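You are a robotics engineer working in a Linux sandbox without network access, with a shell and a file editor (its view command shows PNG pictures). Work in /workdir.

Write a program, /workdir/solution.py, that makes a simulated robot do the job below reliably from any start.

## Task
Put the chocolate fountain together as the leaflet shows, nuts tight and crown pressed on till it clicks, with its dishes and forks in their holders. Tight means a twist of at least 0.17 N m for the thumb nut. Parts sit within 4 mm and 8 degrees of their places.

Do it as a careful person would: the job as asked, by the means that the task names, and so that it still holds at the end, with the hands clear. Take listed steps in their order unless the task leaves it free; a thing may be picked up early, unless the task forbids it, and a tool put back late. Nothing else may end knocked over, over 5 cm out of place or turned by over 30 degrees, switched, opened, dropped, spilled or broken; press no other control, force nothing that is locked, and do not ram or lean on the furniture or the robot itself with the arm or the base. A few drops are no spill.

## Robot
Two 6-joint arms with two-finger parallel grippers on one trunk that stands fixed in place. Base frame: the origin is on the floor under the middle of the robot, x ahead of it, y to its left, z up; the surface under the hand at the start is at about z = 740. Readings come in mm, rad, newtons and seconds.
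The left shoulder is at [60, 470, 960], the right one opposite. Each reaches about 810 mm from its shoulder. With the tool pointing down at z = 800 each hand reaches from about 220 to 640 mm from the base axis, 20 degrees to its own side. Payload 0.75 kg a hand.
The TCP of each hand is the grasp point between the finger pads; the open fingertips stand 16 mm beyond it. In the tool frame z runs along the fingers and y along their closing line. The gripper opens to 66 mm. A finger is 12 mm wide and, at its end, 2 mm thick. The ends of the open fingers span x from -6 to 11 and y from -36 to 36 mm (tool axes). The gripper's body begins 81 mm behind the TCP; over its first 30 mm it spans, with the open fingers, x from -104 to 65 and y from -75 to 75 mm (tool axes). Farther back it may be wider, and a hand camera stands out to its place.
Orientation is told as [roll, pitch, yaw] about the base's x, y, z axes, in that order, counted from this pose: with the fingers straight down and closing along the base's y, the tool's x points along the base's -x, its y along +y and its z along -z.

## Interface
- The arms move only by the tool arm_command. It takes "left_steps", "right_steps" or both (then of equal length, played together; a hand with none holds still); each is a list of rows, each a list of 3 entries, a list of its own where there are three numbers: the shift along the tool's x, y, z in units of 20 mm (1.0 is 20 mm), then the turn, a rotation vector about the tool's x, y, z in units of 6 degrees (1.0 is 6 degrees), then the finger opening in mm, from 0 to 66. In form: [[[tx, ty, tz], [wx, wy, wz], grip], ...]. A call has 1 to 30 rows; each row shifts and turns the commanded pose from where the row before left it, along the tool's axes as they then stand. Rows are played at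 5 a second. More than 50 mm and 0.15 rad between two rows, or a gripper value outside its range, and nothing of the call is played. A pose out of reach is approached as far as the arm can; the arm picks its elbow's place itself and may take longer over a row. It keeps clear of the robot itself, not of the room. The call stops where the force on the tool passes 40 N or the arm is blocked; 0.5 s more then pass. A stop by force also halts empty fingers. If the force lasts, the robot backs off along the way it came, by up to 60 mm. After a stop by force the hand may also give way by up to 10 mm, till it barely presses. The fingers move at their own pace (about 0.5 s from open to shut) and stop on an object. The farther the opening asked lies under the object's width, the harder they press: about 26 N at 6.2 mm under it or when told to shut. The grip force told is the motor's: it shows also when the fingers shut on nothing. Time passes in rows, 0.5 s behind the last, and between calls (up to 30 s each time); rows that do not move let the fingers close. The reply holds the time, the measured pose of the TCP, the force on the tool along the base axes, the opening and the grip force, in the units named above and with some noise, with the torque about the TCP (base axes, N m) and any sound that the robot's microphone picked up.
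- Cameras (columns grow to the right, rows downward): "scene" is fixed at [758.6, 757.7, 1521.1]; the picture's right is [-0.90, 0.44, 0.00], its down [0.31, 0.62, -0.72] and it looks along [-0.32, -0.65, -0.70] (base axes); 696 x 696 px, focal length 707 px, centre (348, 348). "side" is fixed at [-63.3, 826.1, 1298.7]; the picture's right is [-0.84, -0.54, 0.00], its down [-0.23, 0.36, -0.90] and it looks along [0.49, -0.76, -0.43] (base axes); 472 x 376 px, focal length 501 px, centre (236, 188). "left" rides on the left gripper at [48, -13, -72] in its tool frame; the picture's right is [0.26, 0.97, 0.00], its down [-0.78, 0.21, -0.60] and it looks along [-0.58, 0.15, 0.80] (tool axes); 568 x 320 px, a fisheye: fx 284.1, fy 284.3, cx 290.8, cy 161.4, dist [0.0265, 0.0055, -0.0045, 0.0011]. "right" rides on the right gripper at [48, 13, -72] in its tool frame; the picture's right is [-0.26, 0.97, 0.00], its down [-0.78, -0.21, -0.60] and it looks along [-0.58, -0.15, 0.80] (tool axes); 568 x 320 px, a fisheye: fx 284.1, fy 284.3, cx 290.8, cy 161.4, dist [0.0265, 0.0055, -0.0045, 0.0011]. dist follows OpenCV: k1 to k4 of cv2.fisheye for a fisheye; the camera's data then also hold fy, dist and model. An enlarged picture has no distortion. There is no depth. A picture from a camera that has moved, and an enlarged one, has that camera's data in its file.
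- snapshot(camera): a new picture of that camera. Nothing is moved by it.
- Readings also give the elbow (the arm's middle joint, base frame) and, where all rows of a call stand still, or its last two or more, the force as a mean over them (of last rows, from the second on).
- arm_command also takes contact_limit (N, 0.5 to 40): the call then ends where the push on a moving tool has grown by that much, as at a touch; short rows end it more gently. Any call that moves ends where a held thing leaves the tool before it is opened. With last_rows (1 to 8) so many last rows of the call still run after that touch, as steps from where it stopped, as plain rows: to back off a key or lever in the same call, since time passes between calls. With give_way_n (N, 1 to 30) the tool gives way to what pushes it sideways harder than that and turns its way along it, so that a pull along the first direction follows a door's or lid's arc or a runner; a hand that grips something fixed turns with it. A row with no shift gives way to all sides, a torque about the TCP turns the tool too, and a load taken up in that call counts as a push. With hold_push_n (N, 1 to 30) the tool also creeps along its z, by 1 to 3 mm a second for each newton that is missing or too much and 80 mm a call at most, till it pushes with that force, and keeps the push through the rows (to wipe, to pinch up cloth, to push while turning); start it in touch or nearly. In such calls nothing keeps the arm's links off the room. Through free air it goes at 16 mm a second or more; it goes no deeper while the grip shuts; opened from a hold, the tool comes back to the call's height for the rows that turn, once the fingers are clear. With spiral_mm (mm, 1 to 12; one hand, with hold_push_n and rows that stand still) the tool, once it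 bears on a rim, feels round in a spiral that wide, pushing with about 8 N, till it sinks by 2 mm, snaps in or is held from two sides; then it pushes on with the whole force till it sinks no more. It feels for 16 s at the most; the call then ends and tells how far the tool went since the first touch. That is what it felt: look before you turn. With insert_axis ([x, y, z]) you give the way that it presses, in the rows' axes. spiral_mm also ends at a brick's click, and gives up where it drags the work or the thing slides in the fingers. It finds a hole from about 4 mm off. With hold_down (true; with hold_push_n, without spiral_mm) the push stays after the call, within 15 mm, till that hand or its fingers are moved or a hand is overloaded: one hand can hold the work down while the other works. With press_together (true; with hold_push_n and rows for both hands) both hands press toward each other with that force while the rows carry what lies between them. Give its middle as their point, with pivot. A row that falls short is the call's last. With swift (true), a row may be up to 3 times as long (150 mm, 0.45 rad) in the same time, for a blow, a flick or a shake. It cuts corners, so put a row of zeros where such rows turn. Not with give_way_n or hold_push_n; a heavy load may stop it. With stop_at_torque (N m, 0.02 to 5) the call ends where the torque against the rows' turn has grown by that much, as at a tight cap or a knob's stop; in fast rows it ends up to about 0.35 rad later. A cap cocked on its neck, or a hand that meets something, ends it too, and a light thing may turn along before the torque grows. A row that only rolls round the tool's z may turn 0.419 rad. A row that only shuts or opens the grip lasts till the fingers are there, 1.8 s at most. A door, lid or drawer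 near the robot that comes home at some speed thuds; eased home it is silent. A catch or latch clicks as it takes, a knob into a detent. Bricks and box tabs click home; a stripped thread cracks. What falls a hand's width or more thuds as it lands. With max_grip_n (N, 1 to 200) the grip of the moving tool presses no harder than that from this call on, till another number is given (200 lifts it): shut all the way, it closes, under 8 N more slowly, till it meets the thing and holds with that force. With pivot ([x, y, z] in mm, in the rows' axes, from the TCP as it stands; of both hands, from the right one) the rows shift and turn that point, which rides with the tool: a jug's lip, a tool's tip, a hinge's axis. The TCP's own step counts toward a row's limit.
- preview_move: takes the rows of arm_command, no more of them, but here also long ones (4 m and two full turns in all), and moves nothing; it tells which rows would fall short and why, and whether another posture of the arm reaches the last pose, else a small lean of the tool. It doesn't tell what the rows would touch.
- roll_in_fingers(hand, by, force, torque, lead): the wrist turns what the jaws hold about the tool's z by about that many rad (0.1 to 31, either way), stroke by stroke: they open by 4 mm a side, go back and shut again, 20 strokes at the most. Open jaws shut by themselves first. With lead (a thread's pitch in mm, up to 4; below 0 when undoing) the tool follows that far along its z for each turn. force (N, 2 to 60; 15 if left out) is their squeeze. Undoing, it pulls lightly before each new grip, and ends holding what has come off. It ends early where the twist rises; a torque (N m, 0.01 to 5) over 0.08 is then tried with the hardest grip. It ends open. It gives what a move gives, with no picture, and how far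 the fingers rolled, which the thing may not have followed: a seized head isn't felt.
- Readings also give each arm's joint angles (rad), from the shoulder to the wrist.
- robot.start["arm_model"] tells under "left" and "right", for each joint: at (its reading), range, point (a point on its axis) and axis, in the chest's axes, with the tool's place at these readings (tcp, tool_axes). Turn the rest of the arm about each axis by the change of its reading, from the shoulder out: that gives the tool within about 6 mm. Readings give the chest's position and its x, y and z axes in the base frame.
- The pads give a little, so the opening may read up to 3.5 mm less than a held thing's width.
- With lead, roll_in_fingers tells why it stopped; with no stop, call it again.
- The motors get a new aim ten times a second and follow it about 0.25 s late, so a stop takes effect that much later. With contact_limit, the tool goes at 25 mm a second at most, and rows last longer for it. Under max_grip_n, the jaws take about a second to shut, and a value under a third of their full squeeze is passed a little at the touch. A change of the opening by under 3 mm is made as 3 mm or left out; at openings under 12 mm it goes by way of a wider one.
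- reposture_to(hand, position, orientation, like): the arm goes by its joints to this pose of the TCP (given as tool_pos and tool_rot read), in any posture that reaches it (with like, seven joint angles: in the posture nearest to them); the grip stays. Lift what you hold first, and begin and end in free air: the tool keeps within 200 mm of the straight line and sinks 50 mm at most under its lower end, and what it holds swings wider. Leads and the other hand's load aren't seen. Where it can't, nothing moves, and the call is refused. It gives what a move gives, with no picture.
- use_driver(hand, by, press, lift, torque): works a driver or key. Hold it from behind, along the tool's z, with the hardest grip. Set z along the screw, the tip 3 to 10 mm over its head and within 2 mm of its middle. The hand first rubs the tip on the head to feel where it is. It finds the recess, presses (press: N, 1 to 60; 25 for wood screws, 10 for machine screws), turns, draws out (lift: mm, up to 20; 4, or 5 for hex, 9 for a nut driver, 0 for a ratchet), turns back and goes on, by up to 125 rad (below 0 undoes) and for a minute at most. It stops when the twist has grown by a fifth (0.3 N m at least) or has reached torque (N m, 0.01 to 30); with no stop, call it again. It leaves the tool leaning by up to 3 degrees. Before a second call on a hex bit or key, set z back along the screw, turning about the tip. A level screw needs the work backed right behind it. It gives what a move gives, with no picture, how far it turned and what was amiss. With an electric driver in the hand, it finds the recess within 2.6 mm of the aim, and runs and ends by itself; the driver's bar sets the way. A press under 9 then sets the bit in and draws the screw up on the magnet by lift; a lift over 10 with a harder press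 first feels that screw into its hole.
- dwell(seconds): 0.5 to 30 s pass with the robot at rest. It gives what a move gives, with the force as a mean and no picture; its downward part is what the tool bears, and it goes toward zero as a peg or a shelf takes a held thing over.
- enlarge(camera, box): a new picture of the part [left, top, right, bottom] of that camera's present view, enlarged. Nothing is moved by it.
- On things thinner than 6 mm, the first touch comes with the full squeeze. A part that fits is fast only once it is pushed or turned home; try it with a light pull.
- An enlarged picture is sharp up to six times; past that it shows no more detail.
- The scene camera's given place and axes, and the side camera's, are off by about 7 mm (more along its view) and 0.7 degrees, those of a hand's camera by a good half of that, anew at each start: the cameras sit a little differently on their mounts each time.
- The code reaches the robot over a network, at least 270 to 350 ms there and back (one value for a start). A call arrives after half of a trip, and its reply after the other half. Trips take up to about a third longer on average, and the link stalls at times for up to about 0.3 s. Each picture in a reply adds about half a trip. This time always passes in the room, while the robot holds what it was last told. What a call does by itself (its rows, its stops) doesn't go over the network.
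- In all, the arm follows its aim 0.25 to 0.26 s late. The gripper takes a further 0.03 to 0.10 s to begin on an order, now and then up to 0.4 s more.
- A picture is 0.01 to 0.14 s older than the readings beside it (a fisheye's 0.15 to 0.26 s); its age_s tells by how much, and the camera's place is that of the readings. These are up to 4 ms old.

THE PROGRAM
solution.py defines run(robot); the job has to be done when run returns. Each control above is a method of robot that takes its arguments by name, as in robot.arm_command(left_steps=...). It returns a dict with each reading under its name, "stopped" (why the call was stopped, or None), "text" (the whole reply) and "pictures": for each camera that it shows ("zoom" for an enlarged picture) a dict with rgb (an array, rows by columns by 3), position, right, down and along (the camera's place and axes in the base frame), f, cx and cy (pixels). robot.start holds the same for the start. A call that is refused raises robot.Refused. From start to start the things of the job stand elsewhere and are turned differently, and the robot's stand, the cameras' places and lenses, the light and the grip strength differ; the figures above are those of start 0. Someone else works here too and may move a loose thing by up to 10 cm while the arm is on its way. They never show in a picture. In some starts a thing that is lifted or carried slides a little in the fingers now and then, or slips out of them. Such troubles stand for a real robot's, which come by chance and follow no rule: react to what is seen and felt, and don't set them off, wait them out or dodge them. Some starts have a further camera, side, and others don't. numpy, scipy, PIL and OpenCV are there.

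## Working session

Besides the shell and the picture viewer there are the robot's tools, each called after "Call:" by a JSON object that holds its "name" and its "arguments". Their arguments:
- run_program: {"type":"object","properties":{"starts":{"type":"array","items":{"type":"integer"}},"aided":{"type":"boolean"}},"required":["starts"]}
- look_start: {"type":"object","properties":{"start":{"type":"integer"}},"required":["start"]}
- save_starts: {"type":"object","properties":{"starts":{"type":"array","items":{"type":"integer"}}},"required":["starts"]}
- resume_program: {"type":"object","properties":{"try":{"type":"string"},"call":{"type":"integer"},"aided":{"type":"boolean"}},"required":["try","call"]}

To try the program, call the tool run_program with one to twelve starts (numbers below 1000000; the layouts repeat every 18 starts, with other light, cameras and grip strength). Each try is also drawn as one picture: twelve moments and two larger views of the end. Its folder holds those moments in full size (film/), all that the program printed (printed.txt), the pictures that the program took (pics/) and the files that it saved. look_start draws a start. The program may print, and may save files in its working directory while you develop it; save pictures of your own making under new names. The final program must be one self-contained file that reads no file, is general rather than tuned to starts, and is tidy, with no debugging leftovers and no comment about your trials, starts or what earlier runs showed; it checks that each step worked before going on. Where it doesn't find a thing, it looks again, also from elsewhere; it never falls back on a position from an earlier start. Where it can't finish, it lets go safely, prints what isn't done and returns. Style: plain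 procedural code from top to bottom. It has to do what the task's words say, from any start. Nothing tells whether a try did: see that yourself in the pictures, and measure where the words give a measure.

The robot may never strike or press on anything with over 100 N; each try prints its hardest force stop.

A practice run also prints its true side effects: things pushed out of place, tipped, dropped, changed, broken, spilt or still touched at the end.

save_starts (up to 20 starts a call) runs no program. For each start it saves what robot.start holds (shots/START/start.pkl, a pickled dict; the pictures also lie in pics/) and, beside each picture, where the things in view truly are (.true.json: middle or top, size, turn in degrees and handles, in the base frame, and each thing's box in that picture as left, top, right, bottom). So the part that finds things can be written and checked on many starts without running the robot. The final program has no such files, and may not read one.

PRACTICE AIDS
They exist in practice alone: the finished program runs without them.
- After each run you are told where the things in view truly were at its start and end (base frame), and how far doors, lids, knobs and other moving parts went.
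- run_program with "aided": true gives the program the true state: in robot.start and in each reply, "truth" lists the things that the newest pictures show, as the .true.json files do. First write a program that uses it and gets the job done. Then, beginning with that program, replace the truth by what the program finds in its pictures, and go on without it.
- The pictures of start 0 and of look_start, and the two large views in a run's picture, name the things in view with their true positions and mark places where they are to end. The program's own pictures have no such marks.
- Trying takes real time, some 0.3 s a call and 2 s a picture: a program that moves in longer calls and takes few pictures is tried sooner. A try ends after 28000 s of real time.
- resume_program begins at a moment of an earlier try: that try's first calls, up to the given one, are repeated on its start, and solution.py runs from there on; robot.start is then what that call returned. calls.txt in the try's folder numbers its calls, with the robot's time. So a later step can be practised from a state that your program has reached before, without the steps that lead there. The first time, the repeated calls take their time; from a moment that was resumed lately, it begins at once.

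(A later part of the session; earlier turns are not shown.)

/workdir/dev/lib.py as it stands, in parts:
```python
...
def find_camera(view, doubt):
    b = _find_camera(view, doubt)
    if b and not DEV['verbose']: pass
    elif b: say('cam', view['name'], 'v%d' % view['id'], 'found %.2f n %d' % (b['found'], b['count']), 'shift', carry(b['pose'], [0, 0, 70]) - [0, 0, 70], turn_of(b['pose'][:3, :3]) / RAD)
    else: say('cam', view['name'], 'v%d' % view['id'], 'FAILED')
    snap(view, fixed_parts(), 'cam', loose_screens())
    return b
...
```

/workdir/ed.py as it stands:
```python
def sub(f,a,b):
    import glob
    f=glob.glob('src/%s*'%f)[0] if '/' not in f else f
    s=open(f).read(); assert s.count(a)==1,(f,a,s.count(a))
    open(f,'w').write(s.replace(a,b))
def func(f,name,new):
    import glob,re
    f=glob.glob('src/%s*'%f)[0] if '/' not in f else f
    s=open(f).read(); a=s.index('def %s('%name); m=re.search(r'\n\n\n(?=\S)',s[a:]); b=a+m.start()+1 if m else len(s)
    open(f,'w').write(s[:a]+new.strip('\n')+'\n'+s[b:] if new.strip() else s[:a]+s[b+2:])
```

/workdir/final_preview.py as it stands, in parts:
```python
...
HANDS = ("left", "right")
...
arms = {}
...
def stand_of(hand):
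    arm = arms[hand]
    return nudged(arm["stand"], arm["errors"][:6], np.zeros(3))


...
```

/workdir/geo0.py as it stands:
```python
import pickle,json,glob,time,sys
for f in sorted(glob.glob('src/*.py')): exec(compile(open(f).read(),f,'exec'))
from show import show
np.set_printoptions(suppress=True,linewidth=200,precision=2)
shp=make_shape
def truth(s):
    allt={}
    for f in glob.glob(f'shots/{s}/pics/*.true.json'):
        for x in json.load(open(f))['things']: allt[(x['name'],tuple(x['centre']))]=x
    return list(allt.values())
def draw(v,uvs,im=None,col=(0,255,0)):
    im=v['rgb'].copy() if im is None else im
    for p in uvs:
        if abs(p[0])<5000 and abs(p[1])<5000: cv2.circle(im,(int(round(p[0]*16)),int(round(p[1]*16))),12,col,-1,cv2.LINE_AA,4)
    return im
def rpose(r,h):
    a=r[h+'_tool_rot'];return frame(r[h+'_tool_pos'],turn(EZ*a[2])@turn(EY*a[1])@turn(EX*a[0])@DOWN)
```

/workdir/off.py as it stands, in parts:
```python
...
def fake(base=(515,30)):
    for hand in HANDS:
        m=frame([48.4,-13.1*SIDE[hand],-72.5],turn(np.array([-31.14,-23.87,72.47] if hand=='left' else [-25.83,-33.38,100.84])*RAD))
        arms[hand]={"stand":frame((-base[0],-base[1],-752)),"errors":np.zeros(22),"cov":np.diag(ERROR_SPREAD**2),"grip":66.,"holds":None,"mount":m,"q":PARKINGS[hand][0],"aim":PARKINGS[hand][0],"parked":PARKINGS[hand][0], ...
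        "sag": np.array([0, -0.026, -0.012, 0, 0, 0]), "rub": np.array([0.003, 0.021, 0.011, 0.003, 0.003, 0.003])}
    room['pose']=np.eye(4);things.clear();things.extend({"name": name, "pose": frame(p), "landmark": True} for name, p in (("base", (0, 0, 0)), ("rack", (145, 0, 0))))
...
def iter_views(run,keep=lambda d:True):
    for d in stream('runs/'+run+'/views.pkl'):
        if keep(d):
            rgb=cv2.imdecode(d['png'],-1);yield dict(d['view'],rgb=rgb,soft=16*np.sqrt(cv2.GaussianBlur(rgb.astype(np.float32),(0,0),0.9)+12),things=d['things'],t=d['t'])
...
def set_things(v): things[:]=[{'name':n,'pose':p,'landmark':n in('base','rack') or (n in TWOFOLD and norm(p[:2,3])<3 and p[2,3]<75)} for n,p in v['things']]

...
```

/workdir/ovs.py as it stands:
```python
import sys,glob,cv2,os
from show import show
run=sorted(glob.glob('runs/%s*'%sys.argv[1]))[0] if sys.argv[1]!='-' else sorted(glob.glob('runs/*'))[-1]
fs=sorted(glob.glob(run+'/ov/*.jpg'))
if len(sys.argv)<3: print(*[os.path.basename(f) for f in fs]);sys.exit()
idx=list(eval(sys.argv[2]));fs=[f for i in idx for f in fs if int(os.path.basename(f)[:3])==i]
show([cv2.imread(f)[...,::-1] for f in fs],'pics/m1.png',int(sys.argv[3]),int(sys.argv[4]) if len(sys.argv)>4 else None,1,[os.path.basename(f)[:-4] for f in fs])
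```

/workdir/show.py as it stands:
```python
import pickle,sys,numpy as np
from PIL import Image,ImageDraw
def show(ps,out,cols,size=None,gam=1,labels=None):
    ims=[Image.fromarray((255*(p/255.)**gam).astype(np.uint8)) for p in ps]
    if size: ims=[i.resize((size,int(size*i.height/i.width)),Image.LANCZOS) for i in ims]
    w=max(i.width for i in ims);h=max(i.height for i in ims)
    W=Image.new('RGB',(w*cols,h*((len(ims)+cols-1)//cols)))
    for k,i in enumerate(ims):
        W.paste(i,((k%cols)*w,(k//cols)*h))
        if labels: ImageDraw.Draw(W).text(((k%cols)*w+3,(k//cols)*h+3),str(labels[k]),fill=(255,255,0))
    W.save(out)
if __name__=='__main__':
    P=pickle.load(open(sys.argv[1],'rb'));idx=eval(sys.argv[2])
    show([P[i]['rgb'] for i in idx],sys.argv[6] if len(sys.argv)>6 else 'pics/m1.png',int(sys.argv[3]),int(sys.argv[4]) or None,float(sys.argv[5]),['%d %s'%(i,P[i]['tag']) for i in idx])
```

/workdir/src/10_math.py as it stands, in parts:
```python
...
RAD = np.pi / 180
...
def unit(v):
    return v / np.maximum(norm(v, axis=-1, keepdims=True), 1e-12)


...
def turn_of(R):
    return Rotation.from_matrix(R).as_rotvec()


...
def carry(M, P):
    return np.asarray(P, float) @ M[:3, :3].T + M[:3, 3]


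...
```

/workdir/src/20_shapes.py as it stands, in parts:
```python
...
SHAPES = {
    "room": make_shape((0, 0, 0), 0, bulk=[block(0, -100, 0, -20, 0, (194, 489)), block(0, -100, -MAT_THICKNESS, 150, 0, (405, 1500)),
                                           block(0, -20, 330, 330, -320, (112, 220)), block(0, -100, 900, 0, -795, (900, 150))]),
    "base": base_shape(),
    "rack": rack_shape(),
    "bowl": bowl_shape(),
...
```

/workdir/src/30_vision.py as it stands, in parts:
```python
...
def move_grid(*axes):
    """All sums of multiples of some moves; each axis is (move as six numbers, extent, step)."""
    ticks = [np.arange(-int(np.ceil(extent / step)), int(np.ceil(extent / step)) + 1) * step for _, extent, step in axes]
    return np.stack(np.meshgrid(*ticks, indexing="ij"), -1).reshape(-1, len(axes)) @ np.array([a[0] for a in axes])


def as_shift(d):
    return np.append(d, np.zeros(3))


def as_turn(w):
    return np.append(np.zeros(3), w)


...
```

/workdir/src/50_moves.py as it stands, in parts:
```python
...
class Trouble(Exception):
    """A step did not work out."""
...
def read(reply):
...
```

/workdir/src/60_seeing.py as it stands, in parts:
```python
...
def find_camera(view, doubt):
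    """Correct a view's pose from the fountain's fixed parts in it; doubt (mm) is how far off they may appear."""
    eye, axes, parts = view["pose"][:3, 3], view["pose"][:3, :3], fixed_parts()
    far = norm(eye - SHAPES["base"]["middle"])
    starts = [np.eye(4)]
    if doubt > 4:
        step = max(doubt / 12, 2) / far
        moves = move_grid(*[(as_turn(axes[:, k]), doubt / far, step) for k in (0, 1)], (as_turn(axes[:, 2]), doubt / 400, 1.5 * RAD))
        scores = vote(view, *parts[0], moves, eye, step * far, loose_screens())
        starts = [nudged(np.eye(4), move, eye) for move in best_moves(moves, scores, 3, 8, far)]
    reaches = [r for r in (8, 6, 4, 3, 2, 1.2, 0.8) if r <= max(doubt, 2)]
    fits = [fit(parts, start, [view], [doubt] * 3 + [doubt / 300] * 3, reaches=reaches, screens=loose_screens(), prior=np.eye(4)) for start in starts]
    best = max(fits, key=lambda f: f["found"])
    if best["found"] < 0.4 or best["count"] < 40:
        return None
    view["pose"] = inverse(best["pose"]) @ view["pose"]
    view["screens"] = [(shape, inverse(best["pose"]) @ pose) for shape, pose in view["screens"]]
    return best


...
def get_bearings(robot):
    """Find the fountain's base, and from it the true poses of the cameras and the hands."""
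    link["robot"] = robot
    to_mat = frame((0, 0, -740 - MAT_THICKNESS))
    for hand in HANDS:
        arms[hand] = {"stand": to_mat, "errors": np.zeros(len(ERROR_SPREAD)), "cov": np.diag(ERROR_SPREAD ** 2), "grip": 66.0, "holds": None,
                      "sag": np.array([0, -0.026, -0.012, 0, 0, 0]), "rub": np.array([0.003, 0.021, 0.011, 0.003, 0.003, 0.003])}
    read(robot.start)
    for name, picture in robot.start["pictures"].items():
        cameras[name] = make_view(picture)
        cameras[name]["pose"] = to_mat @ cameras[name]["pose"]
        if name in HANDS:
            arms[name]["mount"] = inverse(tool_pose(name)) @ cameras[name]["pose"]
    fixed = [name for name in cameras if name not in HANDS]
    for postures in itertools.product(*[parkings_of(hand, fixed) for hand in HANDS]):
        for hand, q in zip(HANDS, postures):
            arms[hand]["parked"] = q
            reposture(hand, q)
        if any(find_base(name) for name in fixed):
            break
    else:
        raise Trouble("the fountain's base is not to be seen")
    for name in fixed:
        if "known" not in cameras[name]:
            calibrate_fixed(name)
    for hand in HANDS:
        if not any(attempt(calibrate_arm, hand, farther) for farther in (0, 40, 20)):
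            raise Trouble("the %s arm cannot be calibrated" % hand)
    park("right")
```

Call:
{"name": "run_program", "arguments": {"starts": [542,544,547,550,554,556,150,152,155,156,159,161]}}

```text
start 542: the program ran to its end; ended at 2340 s after 1107 calls; force stops 0; side effects: none; picture: runs/047_start542/film.png
truly, at the start (base frame, mm): fountain bowl middle [595.0, 357.0, 770.0], turned 102.0 degrees; fountain tower middle [357.0, 308.0, 837.0], turned 103.0 degrees; fountain auger middle [660.0, -30.0, 845.0], turned -90.0 degrees; large fountain tier middle [595.0, -280.0, 769.0], turned -90.0 degrees; medium fountain tier middle [401.0, -383.0, 769.0], turned 46.0 degrees; small fountain tier middle [388.0, -219.0, 769.0], turned 101.0 degrees; sprinkle dish middle [364.0, -12.0, 770.0], turned -175.0 degrees; sprinkle dish middle [380.0, -100.0, 770.0], turned 77.0 degrees; dipping fork middle [658.0, 208.0, 831.0], turned -90.0 degrees; dipping fork middle [660.0, 153.0, 831.0], turned -90.0 degrees; dipping fork middle [659.0, 88.0, 831.0], turned -90.0 degrees; dipping fork middle [659.0, 28.0, 831.0], turned -90.0 degrees; thumb nut middle [442.0, 292.0, 759.0], turned -80.0 degrees; thumb nut middle [450.0, 363.0, 759.0], turned 79.0 degrees; fountain crown middle [316.0, 68.0, 775.0], turned -98.0 degrees; fountain base middle [515.0, 30.0, 798.0], turned -90.0 degrees
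truly, at the end (base frame, mm): fountain bowl middle [509.0, 29.0, 840.0], turned 91.0 degrees; fountain tower middle [508.0, 29.0, 910.0], turned 90.0 degrees; fountain auger middle [508.0, 29.0, 921.0], turned -78.0 degrees; large fountain tier middle [509.0, 29.0, 886.0], turned -76.0 degrees; medium fountain tier middle [508.0, 28.0, 922.0], turned -59.0 degrees; small fountain tier middle [508.0, 29.0, 958.0], turned 30.0 degrees; sprinkle dish middle [511.0, 180.0, 782.0], turned 139.0 degrees; sprinkle dish middle [509.0, -123.0, 782.0], turned 136.0 degrees; dipping fork middle [575.0, 151.0, 843.0], turned -112.0 degrees; dipping fork middle [445.0, 153.0, 843.0], turned 166.0 degrees; dipping fork middle [444.0, -96.0, 843.0], turned -97.0 degrees; dipping fork middle [573.0, -96.0, 843.0], turned -86.0 degrees; thumb nut middle [509.0, -28.0, 837.0], turned -14.0 degrees; thumb nut middle [509.0, 84.0, 837.0], turned 102.0 degrees; fountain crown middle [508.0, 29.0, 1008.0], turned 5.0 degrees
[1289] the right hand has missed the auger
[1905] the fork is not seen in its place
The fountain is complete.

start 544: the program ran to its end; ended at 152 s after 58 calls; force stops 0; side effects: none; picture: runs/047_start544/film.png
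truly, at the start (base frame, mm): fountain bowl middle [605.0, 399.0, 770.0], turned 40.0 degrees; fountain tower middle [402.0, 334.0, 837.0], turned -84.0 degrees; fountain auger middle [660.0, -30.0, 845.0], turned -90.0 degrees; large fountain tier middle [595.0, -280.0, 769.0], turned -90.0 degrees; medium fountain tier middle [375.0, -382.0, 769.0], turned 58.0 degrees; small fountain tier middle [377.0, -232.0, 769.0], turned -156.0 degrees; sprinkle dish middle [350.0, -40.0, 770.0], turned -90.0 degrees; sprinkle dish middle [338.0, 33.0, 770.0], turned -7.0 degrees; dipping fork middle [659.0, 208.0, 831.0], turned -90.0 degrees; dipping fork middle [660.0, 150.0, 831.0], turned -90.0 degrees; dipping fork middle [659.0, 88.0, 831.0], turned -90.0 degrees; dipping fork middle [659.0, 28.0, 831.0], turned -90.0 degrees; thumb nut middle [368.0, 118.0, 759.0], turned 104.0 degrees; thumb nut middle [315.0, 350.0, 759.0], turned -24.0 degrees; fountain crown middle [309.0, 154.0, 775.0], turned -148.0 degrees; fountain base middle [515.0, 30.0, 798.0], turned -90.0 degrees
truly, at the end (base frame, mm): fountain bowl middle [605.0, 399.0, 770.0], turned 40.0 degrees; fountain tower middle [402.0, 334.0, 837.0], turned -84.0 degrees; fountain auger middle [660.0, -30.0, 845.0], turned -90.0 degrees; large fountain tier middle [595.0, -280.0, 769.0], turned -90.0 degrees; medium fountain tier middle [375.0, -382.0, 769.0], turned 58.0 degrees; small fountain tier middle [377.0, -232.0, 769.0], turned -156.0 degrees; sprinkle dish middle [350.0, -40.0, 770.0], turned -90.0 degrees; sprinkle dish middle [338.0, 33.0, 770.0], turned -7.0 degrees; dipping fork middle [659.0, 208.0, 831.0], turned -90.0 degrees; dipping fork middle [660.0, 150.0, 831.0], turned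 -90.0 degrees; dipping fork middle [659.0, 88.0, 831.0], turned -90.0 degrees; dipping fork middle [659.0, 28.0, 831.0], turned -90.0 degrees; thumb nut middle [368.0, 118.0, 759.0], turned 104.0 degrees; thumb nut middle [315.0, 350.0, 759.0], turned -24.0 degrees; fountain crown middle [309.0, 154.0, 775.0], turned -148.0 degrees
[74] clearing the right hand's camera does not find the base
[105] clearing the right hand's camera does not find the base
[136] clearing the right hand's camera does not find the base
[136] clearing the right arm cannot be calibrated
Not done: bowl, tower, nut, nut, auger, large tier, medium tier, small tier, crown, dish, dish, fork, fork, fork, fork

start 547: the program ran to its end; ended at 2099 s after 974 calls; force stops 0; side effects: none; picture: runs/047_start547/film.png
truly, at the start (base frame, mm): fountain bowl middle [586.0, 382.0, 770.0], turned -63.0 degrees; fountain tower middle [380.0, 349.0, 837.0], turned 101.0 degrees; fountain auger middle [660.0, -30.0, 845.0], turned -90.0 degrees; large fountain tier middle [582.0, -262.0, 769.0], turned -84.0 degrees; medium fountain tier middle [478.0, -446.0, 769.0], turned 39.0 degrees; small fountain tier middle [318.0, -312.0, 769.0], turned -175.0 degrees; sprinkle dish middle [331.0, -25.0, 770.0], turned 2.0 degrees; sprinkle dish middle [315.0, -144.0, 770.0], turned -135.0 degrees; dipping fork middle [658.0, 208.0, 831.0], turned -90.0 degrees; dipping fork middle [661.0, 153.0, 831.0], turned -90.0 degrees; dipping fork middle [659.0, 88.0, 831.0], turned -90.0 degrees; dipping fork middle [659.0, 28.0, 831.0], turned -90.0 degrees; thumb nut middle [302.0, 159.0, 759.0], turned 123.0 degrees; thumb nut middle [314.0, 338.0, 759.0], turned -98.0 degrees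; fountain crown middle [310.0, 222.0, 775.0], turned -97.0 degrees; fountain base middle [515.0, 30.0, 798.0], turned -90.0 degrees
truly, at the end (base frame, mm): fountain bowl middle [505.0, 34.0, 840.0], turned -87.0 degrees; fountain tower middle [505.0, 34.0, 910.0], turned 93.0 degrees; fountain auger middle [506.0, 34.0, 921.0], turned -76.0 degrees; large fountain tier middle [505.0, 35.0, 886.0], turned -65.0 degrees; medium fountain tier middle [505.0, 34.0, 922.0], turned 146.0 degrees; small fountain tier middle [506.0, 35.0, 958.0], turned -69.0 degrees; sprinkle dish middle [500.0, 186.0, 782.0], turned 5.0 degrees; sprinkle dish middle [512.0, -117.0, 782.0], turned 123.0 degrees; dipping fork middle [564.0, 161.0, 843.0], turned -115.0 degrees; dipping fork middle [436.0, 155.0, 843.0], turned -96.0 degrees; dipping fork middle [444.0, -94.0, 843.0], turned -96.0 degrees; dipping fork middle [572.0, -87.0, 843.0], turned -77.0 degrees; thumb nut middle [508.0, -22.0, 837.0], turned 149.0 degrees; thumb nut middle [503.0, 90.0, 837.0], turned -82.0 degrees; fountain crown middle [505.0, 34.0, 1008.0], turned -5.0 degrees
The fountain is complete.

start 550: the program ran to its end; ended at 2099 s after 1034 calls; force stops 0; side effects: none; picture: runs/047_start550/film.png
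truly, at the start (base frame, mm): fountain bowl middle [580.0, 385.0, 770.0], turned -179.0 degrees; fountain tower middle [386.0, 402.0, 837.0], turned -117.0 degrees; fountain auger middle [660.0, -30.0, 845.0], turned -90.0 degrees; large fountain tier middle [595.0, -280.0, 769.0], turned -90.0 degrees; medium fountain tier middle [518.0, -429.0, 769.0], turned -58.0 degrees; small fountain tier middle [345.0, -275.0, 769.0], turned -146.0 degrees; sprinkle dish middle [334.0, -40.0, 770.0], turned 18.0 degrees; sprinkle dish middle [477.0, -271.0, 770.0], turned -109.0 degrees; dipping fork middle [659.0, 208.0, 831.0], turned -90.0 degrees; dipping fork middle [661.0, 153.0, 831.0], turned -90.0 degrees; dipping fork middle [659.0, 88.0, 831.0], turned -90.0 degrees; dipping fork middle [659.0, 28.0, 831.0], turned -90.0 degrees; thumb nut middle [291.0, 98.0, 753.0], turned 80.0 degrees; thumb nut middle [410.0, 283.0, 759.0], turned 159.0 degrees; fountain crown middle [382.0, 223.0, 775.0], turned -83.0 degrees; fountain base middle [515.0, 30.0, 798.0], turned -90.0 degrees
truly, at the end (base frame, mm): fountain bowl middle [493.0, 41.0, 840.0], turned 96.0 degrees; fountain tower middle [493.0, 41.0, 910.0], turned -84.0 degrees; fountain auger middle [492.0, 41.0, 921.0], turned -129.0 degrees; large fountain tier middle [494.0, 41.0, 886.0], turned -39.0 degrees; medium fountain tier middle [494.0, 40.0, 922.0], turned 68.0 degrees; small fountain tier middle [493.0, 40.0, 958.0], turned -21.0 degrees; sprinkle dish middle [480.0, 191.0, 782.0], turned -22.0 degrees; sprinkle dish middle [509.0, -111.0, 782.0], turned -13.0 degrees; dipping fork middle [547.0, 167.0, 843.0], turned -121.0 degrees; dipping fork middle [422.0, 159.0, 843.0], turned -93.0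 degrees; dipping fork middle [440.0, -89.0, 843.0], turned -92.0 degrees; dipping fork middle [568.0, -78.0, 843.0], turned -77.0 degrees; thumb nut middle [488.0, 96.0, 837.0], turned 95.0 degrees; thumb nut middle [499.0, -16.0, 837.0], turned 146.0 degrees; fountain crown middle [493.0, 41.0, 1008.0], turned -153.0 degrees
[255] the nut is not where it was
The fountain is complete.

start 554: the program ran to its end; ended at 2413 s after 1115 calls; force stops 0; side effects: none; picture: runs/047_start554/film.png
truly, at the start (base frame, mm): fountain bowl middle [549.0, 330.0, 770.0], turned 102.0 degrees; fountain tower middle [379.0, 346.0, 837.0], turned 91.0 degrees; fountain auger middle [660.0, -80.0, 845.0], turned -90.0 degrees; large fountain tier middle [610.0, -318.0, 769.0], turned -178.0 degrees; medium fountain tier middle [549.0, -484.0, 769.0], turned -125.0 degrees; small fountain tier middle [337.0, -357.0, 769.0], turned -93.0 degrees; sprinkle dish middle [346.0, -69.0, 770.0], turned -113.0 degrees; sprinkle dish middle [325.0, -260.0, 770.0], turned 141.0 degrees; dipping fork middle [658.0, 158.0, 831.0], turned -90.0 degrees; dipping fork middle [661.0, 103.0, 831.0], turned -90.0 degrees; dipping fork middle [659.0, 38.0, 831.0], turned -90.0 degrees; dipping fork middle [659.0, -22.0, 831.0], turned -90.0 degrees; thumb nut middle [373.0, 19.0, 759.0], turned -141.0 degrees; thumb nut middle [379.0, 205.0, 759.0], turned -19.0 degrees; fountain crown middle [362.0, -148.0, 775.0], turned 153.0 degrees; fountain base middle [515.0, -20.0, 798.0], turned -90.0 degrees
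truly, at the end (base frame, mm): fountain bowl middle [503.0, -14.0, 840.0], turned 94.0 degrees; fountain tower middle [503.0, -14.0, 910.0], turned 94.0 degrees; fountain auger middle [503.0, -13.0, 921.0], turned -137.0 degrees; large fountain tier middle [503.0, -13.0, 886.0], turned -66.0 degrees; medium fountain tier middle [502.0, -14.0, 922.0], turned 13.0 degrees; small fountain tier middle [503.0, -14.0, 958.0], turned -135.0 degrees; sprinkle dish middle [496.0, 138.0, 782.0], turned -170.0 degrees; sprinkle dish middle [510.0, -167.0, 782.0], turned 39.0 degrees; dipping fork middle [563.0, 110.0, 843.0], turned -121.0 degrees; dipping fork middle [433.0, 105.0, 843.0], turned 120.0 degrees; dipping fork middle [446.0, -141.0, 843.0], turned -66.0 degrees; dipping fork middle [572.0, -134.0, 843.0], turned -82.0 degrees; thumb nut middle [505.0, -70.0, 837.0], turned -70.0 degrees; thumb nut middle [500.0, 42.0, 837.0], turned -2.0 degrees; fountain crown middle [503.0, -14.0, 1008.0], turned 94.0 degrees
[1202] the right hand has missed the auger
[1448] the small tier is not where it was
[2048] the fork is not seen in its place
The fountain is complete.

start 556: the program ran to its end; ended at 2041 s after 939 calls; force stops 0; side effects: none; picture: runs/047_start556/film.png
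truly, at the start (base frame, mm): fountain bowl middle [577.0, 333.0, 770.0], turned 34.0 degrees; fountain tower middle [318.0, 342.0, 837.0], turned -81.0 degrees; fountain auger middle [660.0, -80.0, 845.0], turned -90.0 degrees; large fountain tier middle [595.0, -330.0, 769.0], turned -90.0 degrees; medium fountain tier middle [438.0, -507.0, 769.0], turned 129.0 degrees; small fountain tier middle [425.0, -295.0, 769.0], turned -90.0 degrees; sprinkle dish middle [313.0, -72.0, 770.0], turned -4.0 degrees; sprinkle dish middle [372.0, -191.0, 770.0], turned -157.0 degrees; dipping fork middle [659.0, 158.0, 831.0], turned -90.0 degrees; dipping fork middle [661.0, 103.0, 831.0], turned -90.0 degrees; dipping fork middle [659.0, 38.0, 831.0], turned -90.0 degrees; dipping fork middle [659.0, -22.0, 831.0], turned -90.0 degrees; thumb nut middle [356.0, 189.0, 759.0], turned 83.0 degrees; thumb nut middle [365.0, 136.0, 759.0], turned 23.0 degrees; fountain crown middle [318.0, 2.0, 775.0], turned -169.0 degrees; fountain base middle [515.0, -20.0, 798.0], turned -90.0 degrees
truly, at the end (base frame, mm): fountain bowl middle [510.0, -23.0, 840.0], turned 90.0 degrees; fountain tower middle [510.0, -23.0, 910.0], turned -90.0 degrees; fountain auger middle [510.0, -23.0, 921.0], turned -135.0 degrees; large fountain tier middle [511.0, -23.0, 886.0], turned -46.0 degrees; medium fountain tier middle [510.0, -24.0, 922.0], turned -127.0 degrees; small fountain tier middle [511.0, -23.0, 958.0], turned 164.0 degrees; sprinkle dish middle [513.0, 128.0, 782.0], turned -5.0 degrees; sprinkle dish middle [509.0, -175.0, 782.0], turned 97.0 degrees; dipping fork middle [579.0, 100.0, 843.0], turned -117.0 degrees; dipping fork middle [443.0, -150.0, 843.0], turned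 -134.0 degrees; dipping fork middle [448.0, 102.0, 843.0], turned -136.0 degrees; dipping fork middle [572.0, -149.0, 843.0], turned -94.0 degrees; thumb nut middle [511.0, 32.0, 837.0], turned 124.0 degrees; thumb nut middle [510.0, -80.0, 837.0], turned -4.0 degrees; fountain crown middle [510.0, -23.0, 1008.0], turned -94.0 degrees
The fountain is complete.

start 150: the program ran to its end; ended at 2373 s after 1189 calls; force stops 0; side effects: none; picture: runs/047_start150/film.png
truly, at the start (base frame, mm): fountain bowl middle [617.0, 356.0, 770.0], turned 12.0 degrees; fountain tower middle [422.0, 369.0, 837.0], turned 116.0 degrees; fountain auger middle [660.0, -30.0, 845.0], turned -90.0 degrees; large fountain tier middle [595.0, -280.0, 769.0], turned -90.0 degrees; medium fountain tier middle [433.0, -364.0, 769.0], turned -19.0 degrees; small fountain tier middle [439.0, -231.0, 769.0], turned 73.0 degrees; sprinkle dish middle [368.0, -37.0, 770.0], turned -18.0 degrees; sprinkle dish middle [386.0, 121.0, 770.0], turned 172.0 degrees; dipping fork middle [659.0, 208.0, 831.0], turned -90.0 degrees; dipping fork middle [661.0, 153.0, 831.0], turned -90.0 degrees; dipping fork middle [659.0, 88.0, 831.0], turned -90.0 degrees; dipping fork middle [659.0, 28.0, 831.0], turned -90.0 degrees; thumb nut middle [290.0, 123.0, 753.0], turned -14.0 degrees; thumb nut middle [305.0, 385.0, 759.0], turned 42.0 degrees; fountain crown middle [339.0, 207.0, 775.0], turned -133.0 degrees; fountain base middle [515.0, 30.0, 798.0], turned -90.0 degrees
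truly, at the end (base frame, mm): fountain bowl middle [503.0, 31.0, 840.0], turned -87.0 degrees; fountain tower middle [503.0, 32.0, 910.0], turned 92.0 degrees; fountain auger middle [504.0, 31.0, 921.0], turned -72.0 degrees; large fountain tier middle [503.0, 32.0, 886.0], turned -73.0 degrees; medium fountain tier middle [503.0, 32.0, 922.0], turned 74.0 degrees; small fountain tier middle [503.0, 32.0, 958.0], turned 29.0 degrees; sprinkle dish middle [508.0, -121.0, 782.0], turned -17.0 degrees; sprinkle dish middle [500.0, 182.0, 782.0], turned 129.0 degrees; dipping fork middle [563.0, 157.0, 843.0], turned -117.0 degrees; dipping fork middle [436.0, 153.0, 843.0], turned -99.0 degrees; dipping fork middle [441.0, -95.0, 843.0], turned -94.0 degrees; dipping fork middle [566.0, -92.0, 843.0], turned -74.0 degrees; thumb nut middle [501.0, 87.0, 837.0], turned -9.0 degrees; thumb nut middle [504.0, -25.0, 837.0], turned -164.0 degrees; fountain crown middle [503.0, 32.0, 1008.0], turned -71.0 degrees
The fountain is complete.

start 152: the program ran to its end; ended at 2412 s after 1191 calls; force stops 0; side effects: none; picture: runs/047_start152/film.png
truly, at the start (base frame, mm): fountain bowl middle [597.0, 358.0, 770.0], turned -69.0 degrees; fountain tower middle [395.0, 392.0, 837.0], turned -99.0 degrees; fountain auger middle [660.0, -30.0, 845.0], turned -90.0 degrees; large fountain tier middle [617.0, -256.0, 769.0], turned -90.0 degrees; medium fountain tier middle [443.0, -448.0, 769.0], turned -12.0 degrees; small fountain tier middle [354.0, -165.0, 769.0], turned -6.0 degrees; sprinkle dish middle [380.0, -48.0, 770.0], turned 150.0 degrees; sprinkle dish middle [310.0, -277.0, 770.0], turned 118.0 degrees; dipping fork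 middle [658.0, 208.0, 831.0], turned -90.0 degrees; dipping fork middle [660.0, 153.0, 831.0], turned -90.0 degrees; dipping fork middle [658.0, 88.0, 831.0], turned -90.0 degrees; dipping fork middle [658.0, 28.0, 831.0], turned -90.0 degrees; thumb nut middle [284.0, 252.0, 753.0], turned -86.0 degrees; thumb nut middle [309.0, 318.0, 759.0], turned -10.0 degrees; fountain crown middle [372.0, 191.0, 775.0], turned 21.0 degrees; fountain base middle [515.0, 30.0, 798.0], turned -90.0 degrees
truly, at the end (base frame, mm): fountain bowl middle [510.0, 27.0, 840.0], turned -89.0 degrees; fountain tower middle [510.0, 27.0, 910.0], turned -89.0 degrees; fountain auger middle [511.0, 26.0, 921.0], turned -74.0 degrees; large fountain tier middle [510.0, 27.0, 886.0], turned -75.0 degrees; medium fountain tier middle [511.0, 27.0, 922.0], turned 107.0 degrees; small fountain tier middle [510.0, 26.0, 958.0], turned -101.0 degrees; sprinkle dish middle [511.0, 178.0, 782.0], turned 74.0 degrees; sprinkle dish middle [511.0, -125.0, 782.0], turned 13.0 degrees; dipping fork middle [574.0, 150.0, 843.0], turned -114.0 degrees; dipping fork middle [446.0, 150.0, 843.0], turned -98.0 degrees; dipping fork middle [444.0, -101.0, 843.0], turned -99.0 degrees; dipping fork middle [569.0, -99.0, 843.0], turned -74.0 degrees; thumb nut middle [510.0, 82.0, 837.0], turned -123.0 degrees; thumb nut middle [510.0, -30.0, 837.0], turned 44.0 degrees; fountain crown middle [510.0, 27.0, 1008.0], turned 82.0 degrees
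[1586] the small tier is not where it was
[1992] the fork is not seen in its place
The fountain is complete.

start 155: the program ran to its end; ended at 2413 s after 1225 calls; force stops 0; side effects: none; picture: runs/047_start155/film.png
truly, at the start (base frame, mm): fountain bowl middle [565.0, 392.0, 770.0], turned -111.0 degrees; fountain tower middle [375.0, 370.0, 837.0], turned -90.0 degrees; fountain auger middle [660.0, -30.0, 845.0], turned -90.0 degrees; large fountain tier middle [595.0, -280.0, 769.0], turned -90.0 degrees; medium fountain tier middle [526.0, -426.0, 769.0], turned 97.0 degrees; small fountain tier middle [425.0, -245.0, 769.0], turned -90.0 degrees; sprinkle dish middle [349.0, -76.0, 770.0], turned -139.0 degrees; sprinkle dish middle [370.0, -329.0, 770.0], turned 0.0 degrees; dipping fork middle [659.0, 208.0, 831.0], turned -90.0 degrees; dipping fork middle [660.0, 150.0, 831.0], turned -90.0 degrees; dipping fork middle [659.0, 88.0, 831.0], turned -90.0 degrees; dipping fork middle [659.0, 28.0, 831.0], turned -90.0 degrees; thumb nut middle [399.0, 35.0, 759.0], turned 18.0 degrees; thumb nut middle [279.0, 160.0, 753.0], turned -90.0 degrees; fountain crown middle [302.0, -214.0, 775.0], turned 168.0 degrees; fountain base middle [515.0, 30.0, 798.0], turned -90.0 degrees
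truly, at the end (base frame, mm): fountain bowl middle [490.0, 39.0, 840.0], turned -83.0 degrees; fountain tower middle [490.0, 39.0, 910.0], turned -83.0 degrees; fountain auger middle [490.0, 39.0, 921.0], turned -124.0 degrees; large fountain tier middle [490.0, 39.0, 886.0], turned -53.0 degrees; medium fountain tier middle [491.0, 39.0, 922.0], turned -136.0 degrees; small fountain tier middle [491.0, 39.0, 958.0], turned -9.0 degrees; sprinkle dish middle [475.0, 189.0, 782.0], turned 167.0 degrees; sprinkle dish middle [507.0, -113.0, 782.0], turned 145.0 degrees; dipping fork middle [540.0, 169.0, 843.0], turned -121.0 degrees; dipping fork middle [416.0, 155.0, 843.0], turned -81.0 degrees; dipping fork middle [438.0, -96.0, 843.0], turned -92.0 degrees; dipping fork middle [568.0, -77.0, 843.0], turned -80.0 degrees; thumb nut middle [497.0, -17.0, 837.0], turned 107.0 degrees; thumb nut middle [484.0, 94.0, 837.0], turned 119.0 degrees; fountain crown middle [490.0, 39.0, 1008.0], turned -92.0 degrees
[726] the left nut is not seen on its stud
[1740] the crown is not where it was
[1766] the crown is not where it was
The fountain is complete.

start 156: the program ran to its end; ended at 2781 s after 1343 calls; force stops 0; side effects: none; picture: runs/047_start156/film.png
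truly, at the start (base frame, mm): fountain bowl middle [570.0, 408.0, 770.0], turned -10.0 degrees; fountain tower middle [344.0, 346.0, 837.0], turned -123.0 degrees; fountain auger middle [660.0, -30.0, 845.0], turned -90.0 degrees; large fountain tier middle [595.0, -280.0, 769.0], turned -90.0 degrees; medium fountain tier middle [476.0, -456.0, 769.0], turned 66.0 degrees; small fountain tier middle [444.0, -304.0, 769.0], turned 159.0 degrees; sprinkle dish middle [352.0, -335.0, 770.0], turned -7.0 degrees; sprinkle dish middle [330.0, 58.0, 770.0], turned -41.0 degrees; dipping fork middle [659.0, 208.0, 831.0], turned -90.0 degrees; dipping fork middle [660.0, 153.0, 831.0], turned -90.0 degrees; dipping fork middle [659.0, 88.0, 831.0], turned -90.0 degrees; dipping fork middle [659.0, 28.0, 831.0], turned -90.0 degrees; thumb nut middle [330.0, 191.0, 759.0], turned -47.0 degrees; thumb nut middle [389.0, -184.0, 759.0], turned -6.0 degrees; fountain crown middle [328.0, -198.0, 775.0], turned 112.0 degrees; fountain base middle [515.0, 30.0, 798.0], turned -90.0 degrees
truly, at the end (base frame, mm): fountain bowl middle [486.0, 41.0, 840.0], turned -83.0 degrees; fountain tower middle [486.0, 41.0, 910.0], turned -83.0 degrees; fountain auger middle [487.0, 42.0, 921.0], turned -77.0 degrees; large fountain tier middle [486.0, 41.0, 886.0], turned -54.0 degrees; medium fountain tier middle [486.0, 41.0, 922.0], turned -153.0 degrees; small fountain tier middle [487.0, 42.0, 958.0], turned 105.0 degrees; sprinkle dish middle [504.0, -110.0, 782.0], turned 134.0 degrees; sprinkle dish middle [471.0, 191.0, 782.0], turned -35.0 degrees; dipping fork middle [540.0, 168.0, 843.0], turned -124.0 degrees; dipping fork middle [436.0, -89.0, 843.0], turned -133.0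 degrees; dipping fork middle [409.0, 158.0, 843.0], turned -148.0 degrees; dipping fork middle [559.0, -77.0, 843.0], turned -90.0 degrees; thumb nut middle [480.0, 96.0, 837.0], turned -12.0 degrees; thumb nut middle [492.0, -15.0, 837.0], turned -44.0 degrees; fountain crown middle [486.0, 41.0, 1008.0], turned -137.0 degrees
[737] the left nut is not seen on its stud
[2074] the fork does not come up with the hand
[2319] no hand can bring the fork to its place
The fountain is complete.

start 159: the program ran to its end; ended at 2353 s after 1194 calls; force stops 0; side effects: none; picture: runs/047_start159/film.png
truly, at the start (base frame, mm): fountain bowl middle [575.0, 388.0, 770.0], turned 35.0 degrees; fountain tower middle [351.0, 326.0, 837.0], turned -80.0 degrees; fountain auger middle [660.0, -30.0, 845.0], turned -90.0 degrees; large fountain tier middle [616.0, -306.0, 769.0], turned 2.0 degrees; medium fountain tier middle [465.0, -380.0, 769.0], turned -90.0 degrees; small fountain tier middle [330.0, -341.0, 769.0], turned -161.0 degrees; sprinkle dish middle [371.0, -40.0, 770.0], turned 150.0 degrees; sprinkle dish middle [465.0, -217.0, 770.0], turned 8.0 degrees; dipping fork middle [658.0, 208.0, 831.0], turned -90.0 degrees; dipping fork middle [660.0, 153.0, 831.0], turned -90.0 degrees; dipping fork middle [659.0, 88.0, 831.0], turned -90.0 degrees; dipping fork middle [659.0, 28.0, 831.0], turned -90.0 degrees; thumb nut middle [397.0, 176.0, 759.0], turned -49.0 degrees; thumb nut middle [284.0, 22.0, 752.0], turned 88.0 degrees; fountain crown middle [338.0, -246.0, 775.0], turned 130.0 degrees; fountain base middle [515.0, 30.0, 798.0], turned -90.0 degrees
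truly, at the end (base frame, mm): fountain bowl middle [506.0, 32.0, 840.0], turned 93.0 degrees; fountain tower middle [506.0, 33.0, 910.0], turned -87.0 degrees; fountain auger middle [506.0, 33.0, 921.0], turned -79.0 degrees; large fountain tier middle [506.0, 33.0, 886.0], turned -37.0 degrees; medium fountain tier middle [507.0, 33.0, 922.0], turned 31.0 degrees; small fountain tier middle [506.0, 33.0, 958.0], turned 141.0 degrees; sprinkle dish middle [502.0, 184.0, 782.0], turned 77.0 degrees; sprinkle dish middle [512.0, -120.0, 782.0], turned 86.0 degrees; dipping fork middle [565.0, 155.0, 843.0], turned -118.0 degrees; dipping fork middle [438.0, 154.0, 843.0], turned 166.0 degrees; dipping fork middle [447.0, -94.0, 843.0], turned -98.0 degrees; dipping fork middle [574.0, -90.0, 843.0], turned -82.0 degrees; thumb nut middle [508.0, -24.0, 837.0], turned -113.0 degrees; thumb nut middle [504.0, 88.0, 837.0], turned -166.0 degrees; fountain crown middle [506.0, 33.0, 1008.0], turned 30.0 degrees
[177] the left arm was stopped in row 1 (left hand): the held thing left the tool; the commanded
The fountain is complete.

start 161: the program ran to its end; ended at 2594 s after 1301 calls; force stops 0; side effects: none; picture: runs/047_start161/film.png
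truly, at the start (base frame, mm): fountain bowl middle [554.0, 344.0, 770.0], turned -180.0 degrees; fountain tower middle [375.0, 370.0, 837.0], turned -90.0 degrees; fountain auger middle [660.0, -30.0, 845.0], turned -90.0 degrees; large fountain tier middle [595.0, -280.0, 769.0], turned -90.0 degrees; medium fountain tier middle [478.0, -431.0, 769.0], turned 57.0 degrees; small fountain tier middle [330.0, -337.0, 769.0], turned -113.0 degrees; sprinkle dish middle [313.0, -54.0, 770.0], turned 154.0 degrees; sprinkle dish middle [354.0, 153.0, 770.0], turned 176.0 degrees; dipping fork middle [659.0, 208.0, 831.0], turned -90.0 degrees; dipping fork middle [660.0, 150.0, 831.0], turned -90.0 degrees; dipping fork middle [659.0, 88.0, 831.0], turned -90.0 degrees; dipping fork middle [659.0, 28.0, 831.0], turned -90.0 degrees; thumb nut middle [305.0, 419.0, 759.0], turned -36.0 degrees; thumb nut middle [357.0, -190.0, 759.0], turned -10.0 degrees; fountain crown middle [380.0, 246.0, 775.0], turned -1.0 degrees; fountain base middle [515.0, 30.0, 798.0], turned -90.0 degrees
truly, at the end (base frame, mm): fountain bowl middle [506.0, 29.0, 840.0], turned 91.0 degrees; fountain tower middle [506.0, 29.0, 910.0], turned -89.0 degrees; fountain auger middle [507.0, 29.0, 921.0], turned -77.0 degrees; large fountain tier middle [506.0, 30.0, 886.0], turned -75.0 degrees; medium fountain tier middle [507.0, 29.0, 922.0], turned 178.0 degrees; small fountain tier middle [507.0, 29.0, 958.0], turned -7.0 degrees; sprinkle dish middle [505.0, -122.0, 782.0], turned 79.0 degrees; sprinkle dish middle [507.0, 180.0, 782.0], turned -46.0 degrees; dipping fork middle [571.0, 153.0, 843.0], turned -171.0 degrees; dipping fork middle [442.0, 153.0, 843.0], turned -175.0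 degrees; dipping fork middle [441.0, -95.0, 843.0], turned -97.0 degrees; dipping fork middle [569.0, -96.0, 843.0], turned -80.0 degrees; thumb nut middle [506.0, 85.0, 837.0], turned -14.0 degrees; thumb nut middle [506.0, -27.0, 837.0], turned -48.0 degrees; fountain crown middle [506.0, 29.0, 1008.0], turned 73.0 degrees
[121] the bowl is not where it was
The left nut is as tight as the fingers can make it, which may be too little.
[2226] the left arm was stopped in row 1 (left hand): the held thing left the tool; the commanded
The fountain is complete.
```

```bash
cd /workdir; ls runs/047_start550 | head -60 | tr '\n' ' '; ls runs/047_start550/film; ls *.py | tr '\n' ' '; cut -c1-220 runs/047_start544/log.txt
```

```text
calls.txt cp_00.pkl cp_00p.pkl cp_01.pkl cp_01p.pkl cp_02.pkl cp_02p.pkl cp_03.pkl cp_03p.pkl cp_04.pkl cp_04p.pkl cp_05.pkl cp_05p.pkl cp_06.pkl cp_06p.pkl cp_07.pkl cp_07p.pkl cp_08.pkl cp_08p.pkl cp_09.pkl cp_09p.pkl cp_10.pkl cp_10p.pkl cp_11.pkl cp_11p.pkl cp_12.pkl cp_12p.pkl cp_13.pkl cp_13p.pkl cp_14.pkl cp_14p.pkl cp_cal.pkl film film.png log.txt ov pics printed.txt solution.py views.pkl 00_0s.png
01_60s.png
02_127s.png
03_194s.png
04_320s.png
05_494s.png
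06_770s.png
07_1005s.png
08_1239s.png
09_1449s.png
10_1791s.png
11_2099s.png
an1.py build.py dry.py dry2.py dry2lib.py dry3.py drylib.py e1.py e2.py e3.py e4.py e5.py e6.py e7.py e8.py e9.py ed.py f1.py f2.py f3.py f4.py f5.py f6.py final_preview.py geo0.py geo1.py geo2.py geo3.py geo4.py geo5.py k1.py k2.py k3.py k4.py k5.py k6.py mont.py off.py ovs.py plot.py show.py sol_044_backup.py solution.py solution_old_full.py survey.py t1.py t10.py t11.py t12.py t13.py t14.py t15.py t16.py t17.py t18.py t19.py t2.py t20.py t21.py t22.py t23.py t24.py t25.py t26.py t27.py t28.py t29.py t3.py t30.py t31.py t32.py t33.py t34.py t35.py t36.py t37.py t38.py t39.py t4.py t40.py t41.py t42.py t43.py t44.py t45.py t46.py t5.py t50.py t6.py t7.py t8.py t9.py t_cal.py t_fix.py t_fix2.py t_fork.py [34] MOUNT left [0.94 0.94 0.94 0.94 0.77 0.72 0.63 0.72 0.74 0.77] [-2.43 -1.1   3.29] lean [-0.55 -0.17] yaw 0.19
[74] MOUNT right [0.92 0.92 0.92 0.72 0.72 0.72 0.69 0.69 0.69 0.57] [ 5.81  0.35 -4.1 ] lean [-0.97  0.48] yaw 0.12
[74] cam right v12 FAILED
[74] cam right v14 FAILED
[74] cam right v16 FAILED
[74] cam right v18 FAILED
[74] CLEARING calibrate_arm the right hand's camera does not find the base
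[105] MOUNT right [0.94 0.94 0.8  0.8  0.8  0.8  0.94 0.8  0.8  0.8 ] [-0.02 -0.01 -0.19] lean [-0.18  0.15] yaw -0.07
[105] cam right v20 FAILED
[105] cam right v22 FAILED
[105] cam right v24 FAILED
[105] cam right v26 FAILED
[105] CLEARING calibrate_arm the right hand's camera does not find the base
[136] MOUNT right [0.95 0.95 0.79 0.79 0.79 0.95 0.79 0.79 0.79 0.79] [ 0.03 -0.02  0.  ] lean [-0.02  0.04] yaw -0.03
[136] cam right v28 FAILED
[136] cam right v30 FAILED
[136] cam right v32 FAILED
[136] cam right v34 FAILED
[136] CLEARING calibrate_arm the right hand's camera does not find the base
[136] CLEARING get_bearings the right arm cannot be calibrated
```

```bash
cd /workdir && python3 ovs.py 047_start544 | tr ' ' '\n' | head -12 | tr '\n' ' '; python3 ovs.py 047_start544 "range(1,10)" 5 320
```

```text
001_scene_cam.jpg 002_left_cam.jpg 003_left_cam.jpg 004_left_cam.jpg 005_left_cam.jpg 006_right_cam.jpg 007_right_cam.jpg 008_right_cam.jpg 009_right_cam.jpg 010_right_cam.jpg 011_right_cam.jpg 012_right_cam.jpg 
```

View /workdir/pics/m1.png

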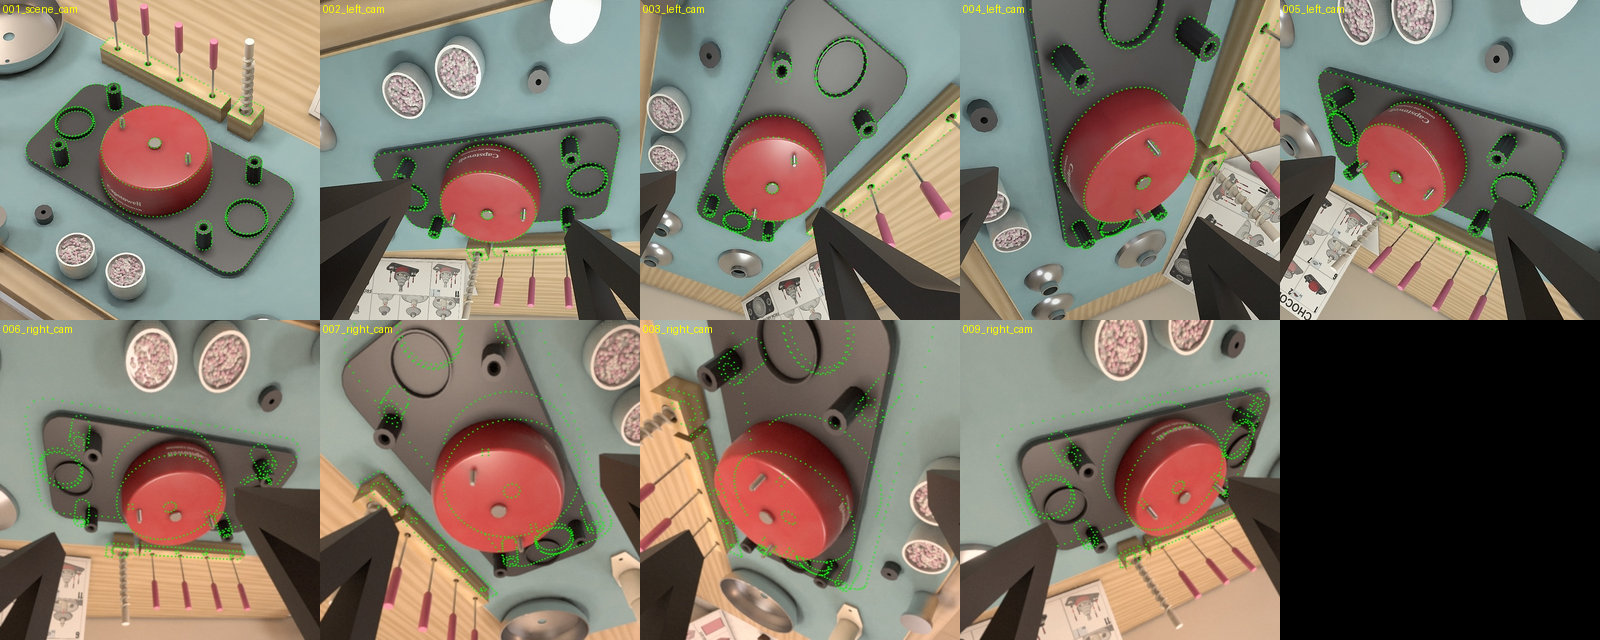

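```bash
cd /workdir && cat > e5.py <<'E'
from ed import *
sub('60','''        moves = move_grid(*[(as_turn(axes[:, k]), doubt / far, step) for k in (0, 1)], (as_turn(axes[:, 2]), doubt / 400, 1.5 * RAD))
''','''        moves = move_grid(*[(as_turn(axes[:, k]), doubt / far, step) for k in (0, 1)], (as_turn(axes[:, 2]), doubt / 400, 1.5 * RAD),
                          (as_shift(unit(SHAPES["base"]["middle"] - eye)), 0.7 * doubt, far / 28))
''')
sub('60','''            raise Trouble("the %s arm cannot be calibrated" % hand)
''','''            raise Trouble("the %s arm cannot be calibrated" % hand)
        if hand == "left":
            arms["right"]["stand"] = stand_of("left")
''')
E
python3 e5.py; cat > t_cal2.py <<'E'
exec(open('off.py').read())
fake()
for run,ids in (('047_start544',(1,2,4,6,8,10,12,14,16,18)),('047_start550',(2,4,12,14)),('047_start156',(2,3,5,13,15))):
  for v in iter_views(run,lambda d:d['id'] in ids):
    if not v['things']: continue
    set_things(v);t0=time.time();b=find_camera(v,40 if v['name'] in HANDS else 35)
    print(run,v['id'],v['name'],None if b is None else ('%.2f'%b['found'],b['count'],carry(b['pose'],[0,0,70])-[0,0,70],turn_of(b['pose'][:3,:3])/RAD),'%.1fs'%(time.time()-t0))
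E
python3 t_cal2.py; grep -n "MEASURED fork\|lean fork" runs/047_start550/log.txt | tail -12 | cut -c1-140
```

```text
047_start544 2 scene ('0.83', 835, array([ 15.62,  11.91, -20.79]), array([-0.83,  0.6 ,  0.54])) 0.9s
047_start544 4 left ('0.49', 530, array([42.61, 10.96, 14.41]), array([ 0.49, -5.28,  1.94])) 0.8s
047_start544 6 left ('0.79', 576, array([44.13, 21.85, -5.1 ]), array([ 2.8 , -3.26,  2.45])) 0.6s
047_start544 8 left ('0.82', 563, array([30.43,  9.93,  1.77]), array([ 1.22, -2.58, -0.1 ])) 0.7s
047_start544 10 left ('0.77', 595, array([35.7 , 16.35,  0.45]), array([ 1.9, -2.3,  0.5])) 0.6s
047_start544 12 right ('0.68', 560, array([17.54, 16.9 ,  1.12]), array([ 0.87,  0.74, -0.55])) 0.5s
047_start544 14 right ('0.67', 710, array([22.82, 15.29,  5.84]), array([ 0.94,  0.54, -0.56])) 0.6s
047_start544 16 right ('0.71', 602, array([26.45, 10.63,  4.65]), array([ 0.98,  0.73, -0.79])) 0.6s
047_start544 18 right ('0.67', 560, array([21.16, 14.72,  4.57]), array([ 0.82,  0.68, -1.  ])) 0.5s
047_start550 2 scene ('0.82', 857, array([4.8 , 1.55, 5.33]), array([ 0.17,  0.53, -0.52])) 0.5s
047_start550 4 left ('0.70', 570, array([  1.52, -12.57,   7.09]), array([-2.18,  0.26, -0.84])) 0.5s
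047_start550 12 right ('0.79', 584, array([10.76, -6.72, -0.75]), array([0.19, 0.99, 0.  ])) 0.5s
047_start550 14 right ('0.77', 688, array([12.31, -5.25,  5.37]), array([0.95, 0.58, 0.29])) 0.5s
047_start156 2 scene ('0.79', 856, array([-3.33,  8.75, 12.64]), array([-0.68, -0.11, -0.65])) 0.8s
047_start156 3 side ('0.81', 469, array([-12.55,   7.61,   3.81]), array([-0.29,  0.48, -1.28])) 0.6s
047_start156 5 left ('0.54', 659, array([-25.95,  16.4 , -14.  ]), array([-1.95,  3.57,  4.63])) 0.8s
047_start156 13 right ('0.73', 632, array([ -7.31,  -6.54, -14.33]), array([-3.04,  1.11, -0.9 ])) 0.8s
047_start156 15 right ('0.71', 587, array([-20.61,   1.55, -14.39]), array([-2.4 ,  1.79, -0.06])) 0.8s
454:[2003] MEASURED fork [ 0.88 -0.26  3.72] [ 0.27 -0.34] [3, 1]
455:[2011] lean fork scene o256 0.69 n222 [-64.93 123.51  13.16] lean [2.63 0.4 ] yaw -0.03
456:[2011] lean fork left o257 0.69 n222 [-64.93 123.51  13.16] lean [2.63 0.4 ] yaw -0.03
457:[2011] MEASURED fork [0.55 0.34 0.32] [2.87 0.57] [3, 1]
461:[2025] lean fork scene o260 0.80 n139 [183.29 153.78   0.09] lean [-2.6  -4.14] yaw -6.02
471:[2059] MEASURED fork [-0.06  2.47 55.7 ] [ 0.19 -0.49] [3, 1]
473:[2065] MEASURED fork [-0.81  1.17 44.96] [ 0.29 -0.22] [3, 1]
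476:[2075] MEASURED fork [-0.1  -0.05 -0.75] [ 0.07 -0.24] [3, 1]
478:[2079] MEASURED fork [-0.12 -0.15  6.09] [-0.08  0.21] [3, 1]
479:[2088] lean fork scene o279 0.76 n225 [ 64.25 124.68  12.11] lean [ 0.91 -1.96] yaw -30.32
480:[2088] lean fork left o280 0.76 n225 [ 64.25 124.68  12.11] lean [ 0.91 -1.96] yaw -30.32
481:[2088] MEASURED fork [0.23 0.62 0.2 ] [ 1.01 -1.92] [3, 1]
```

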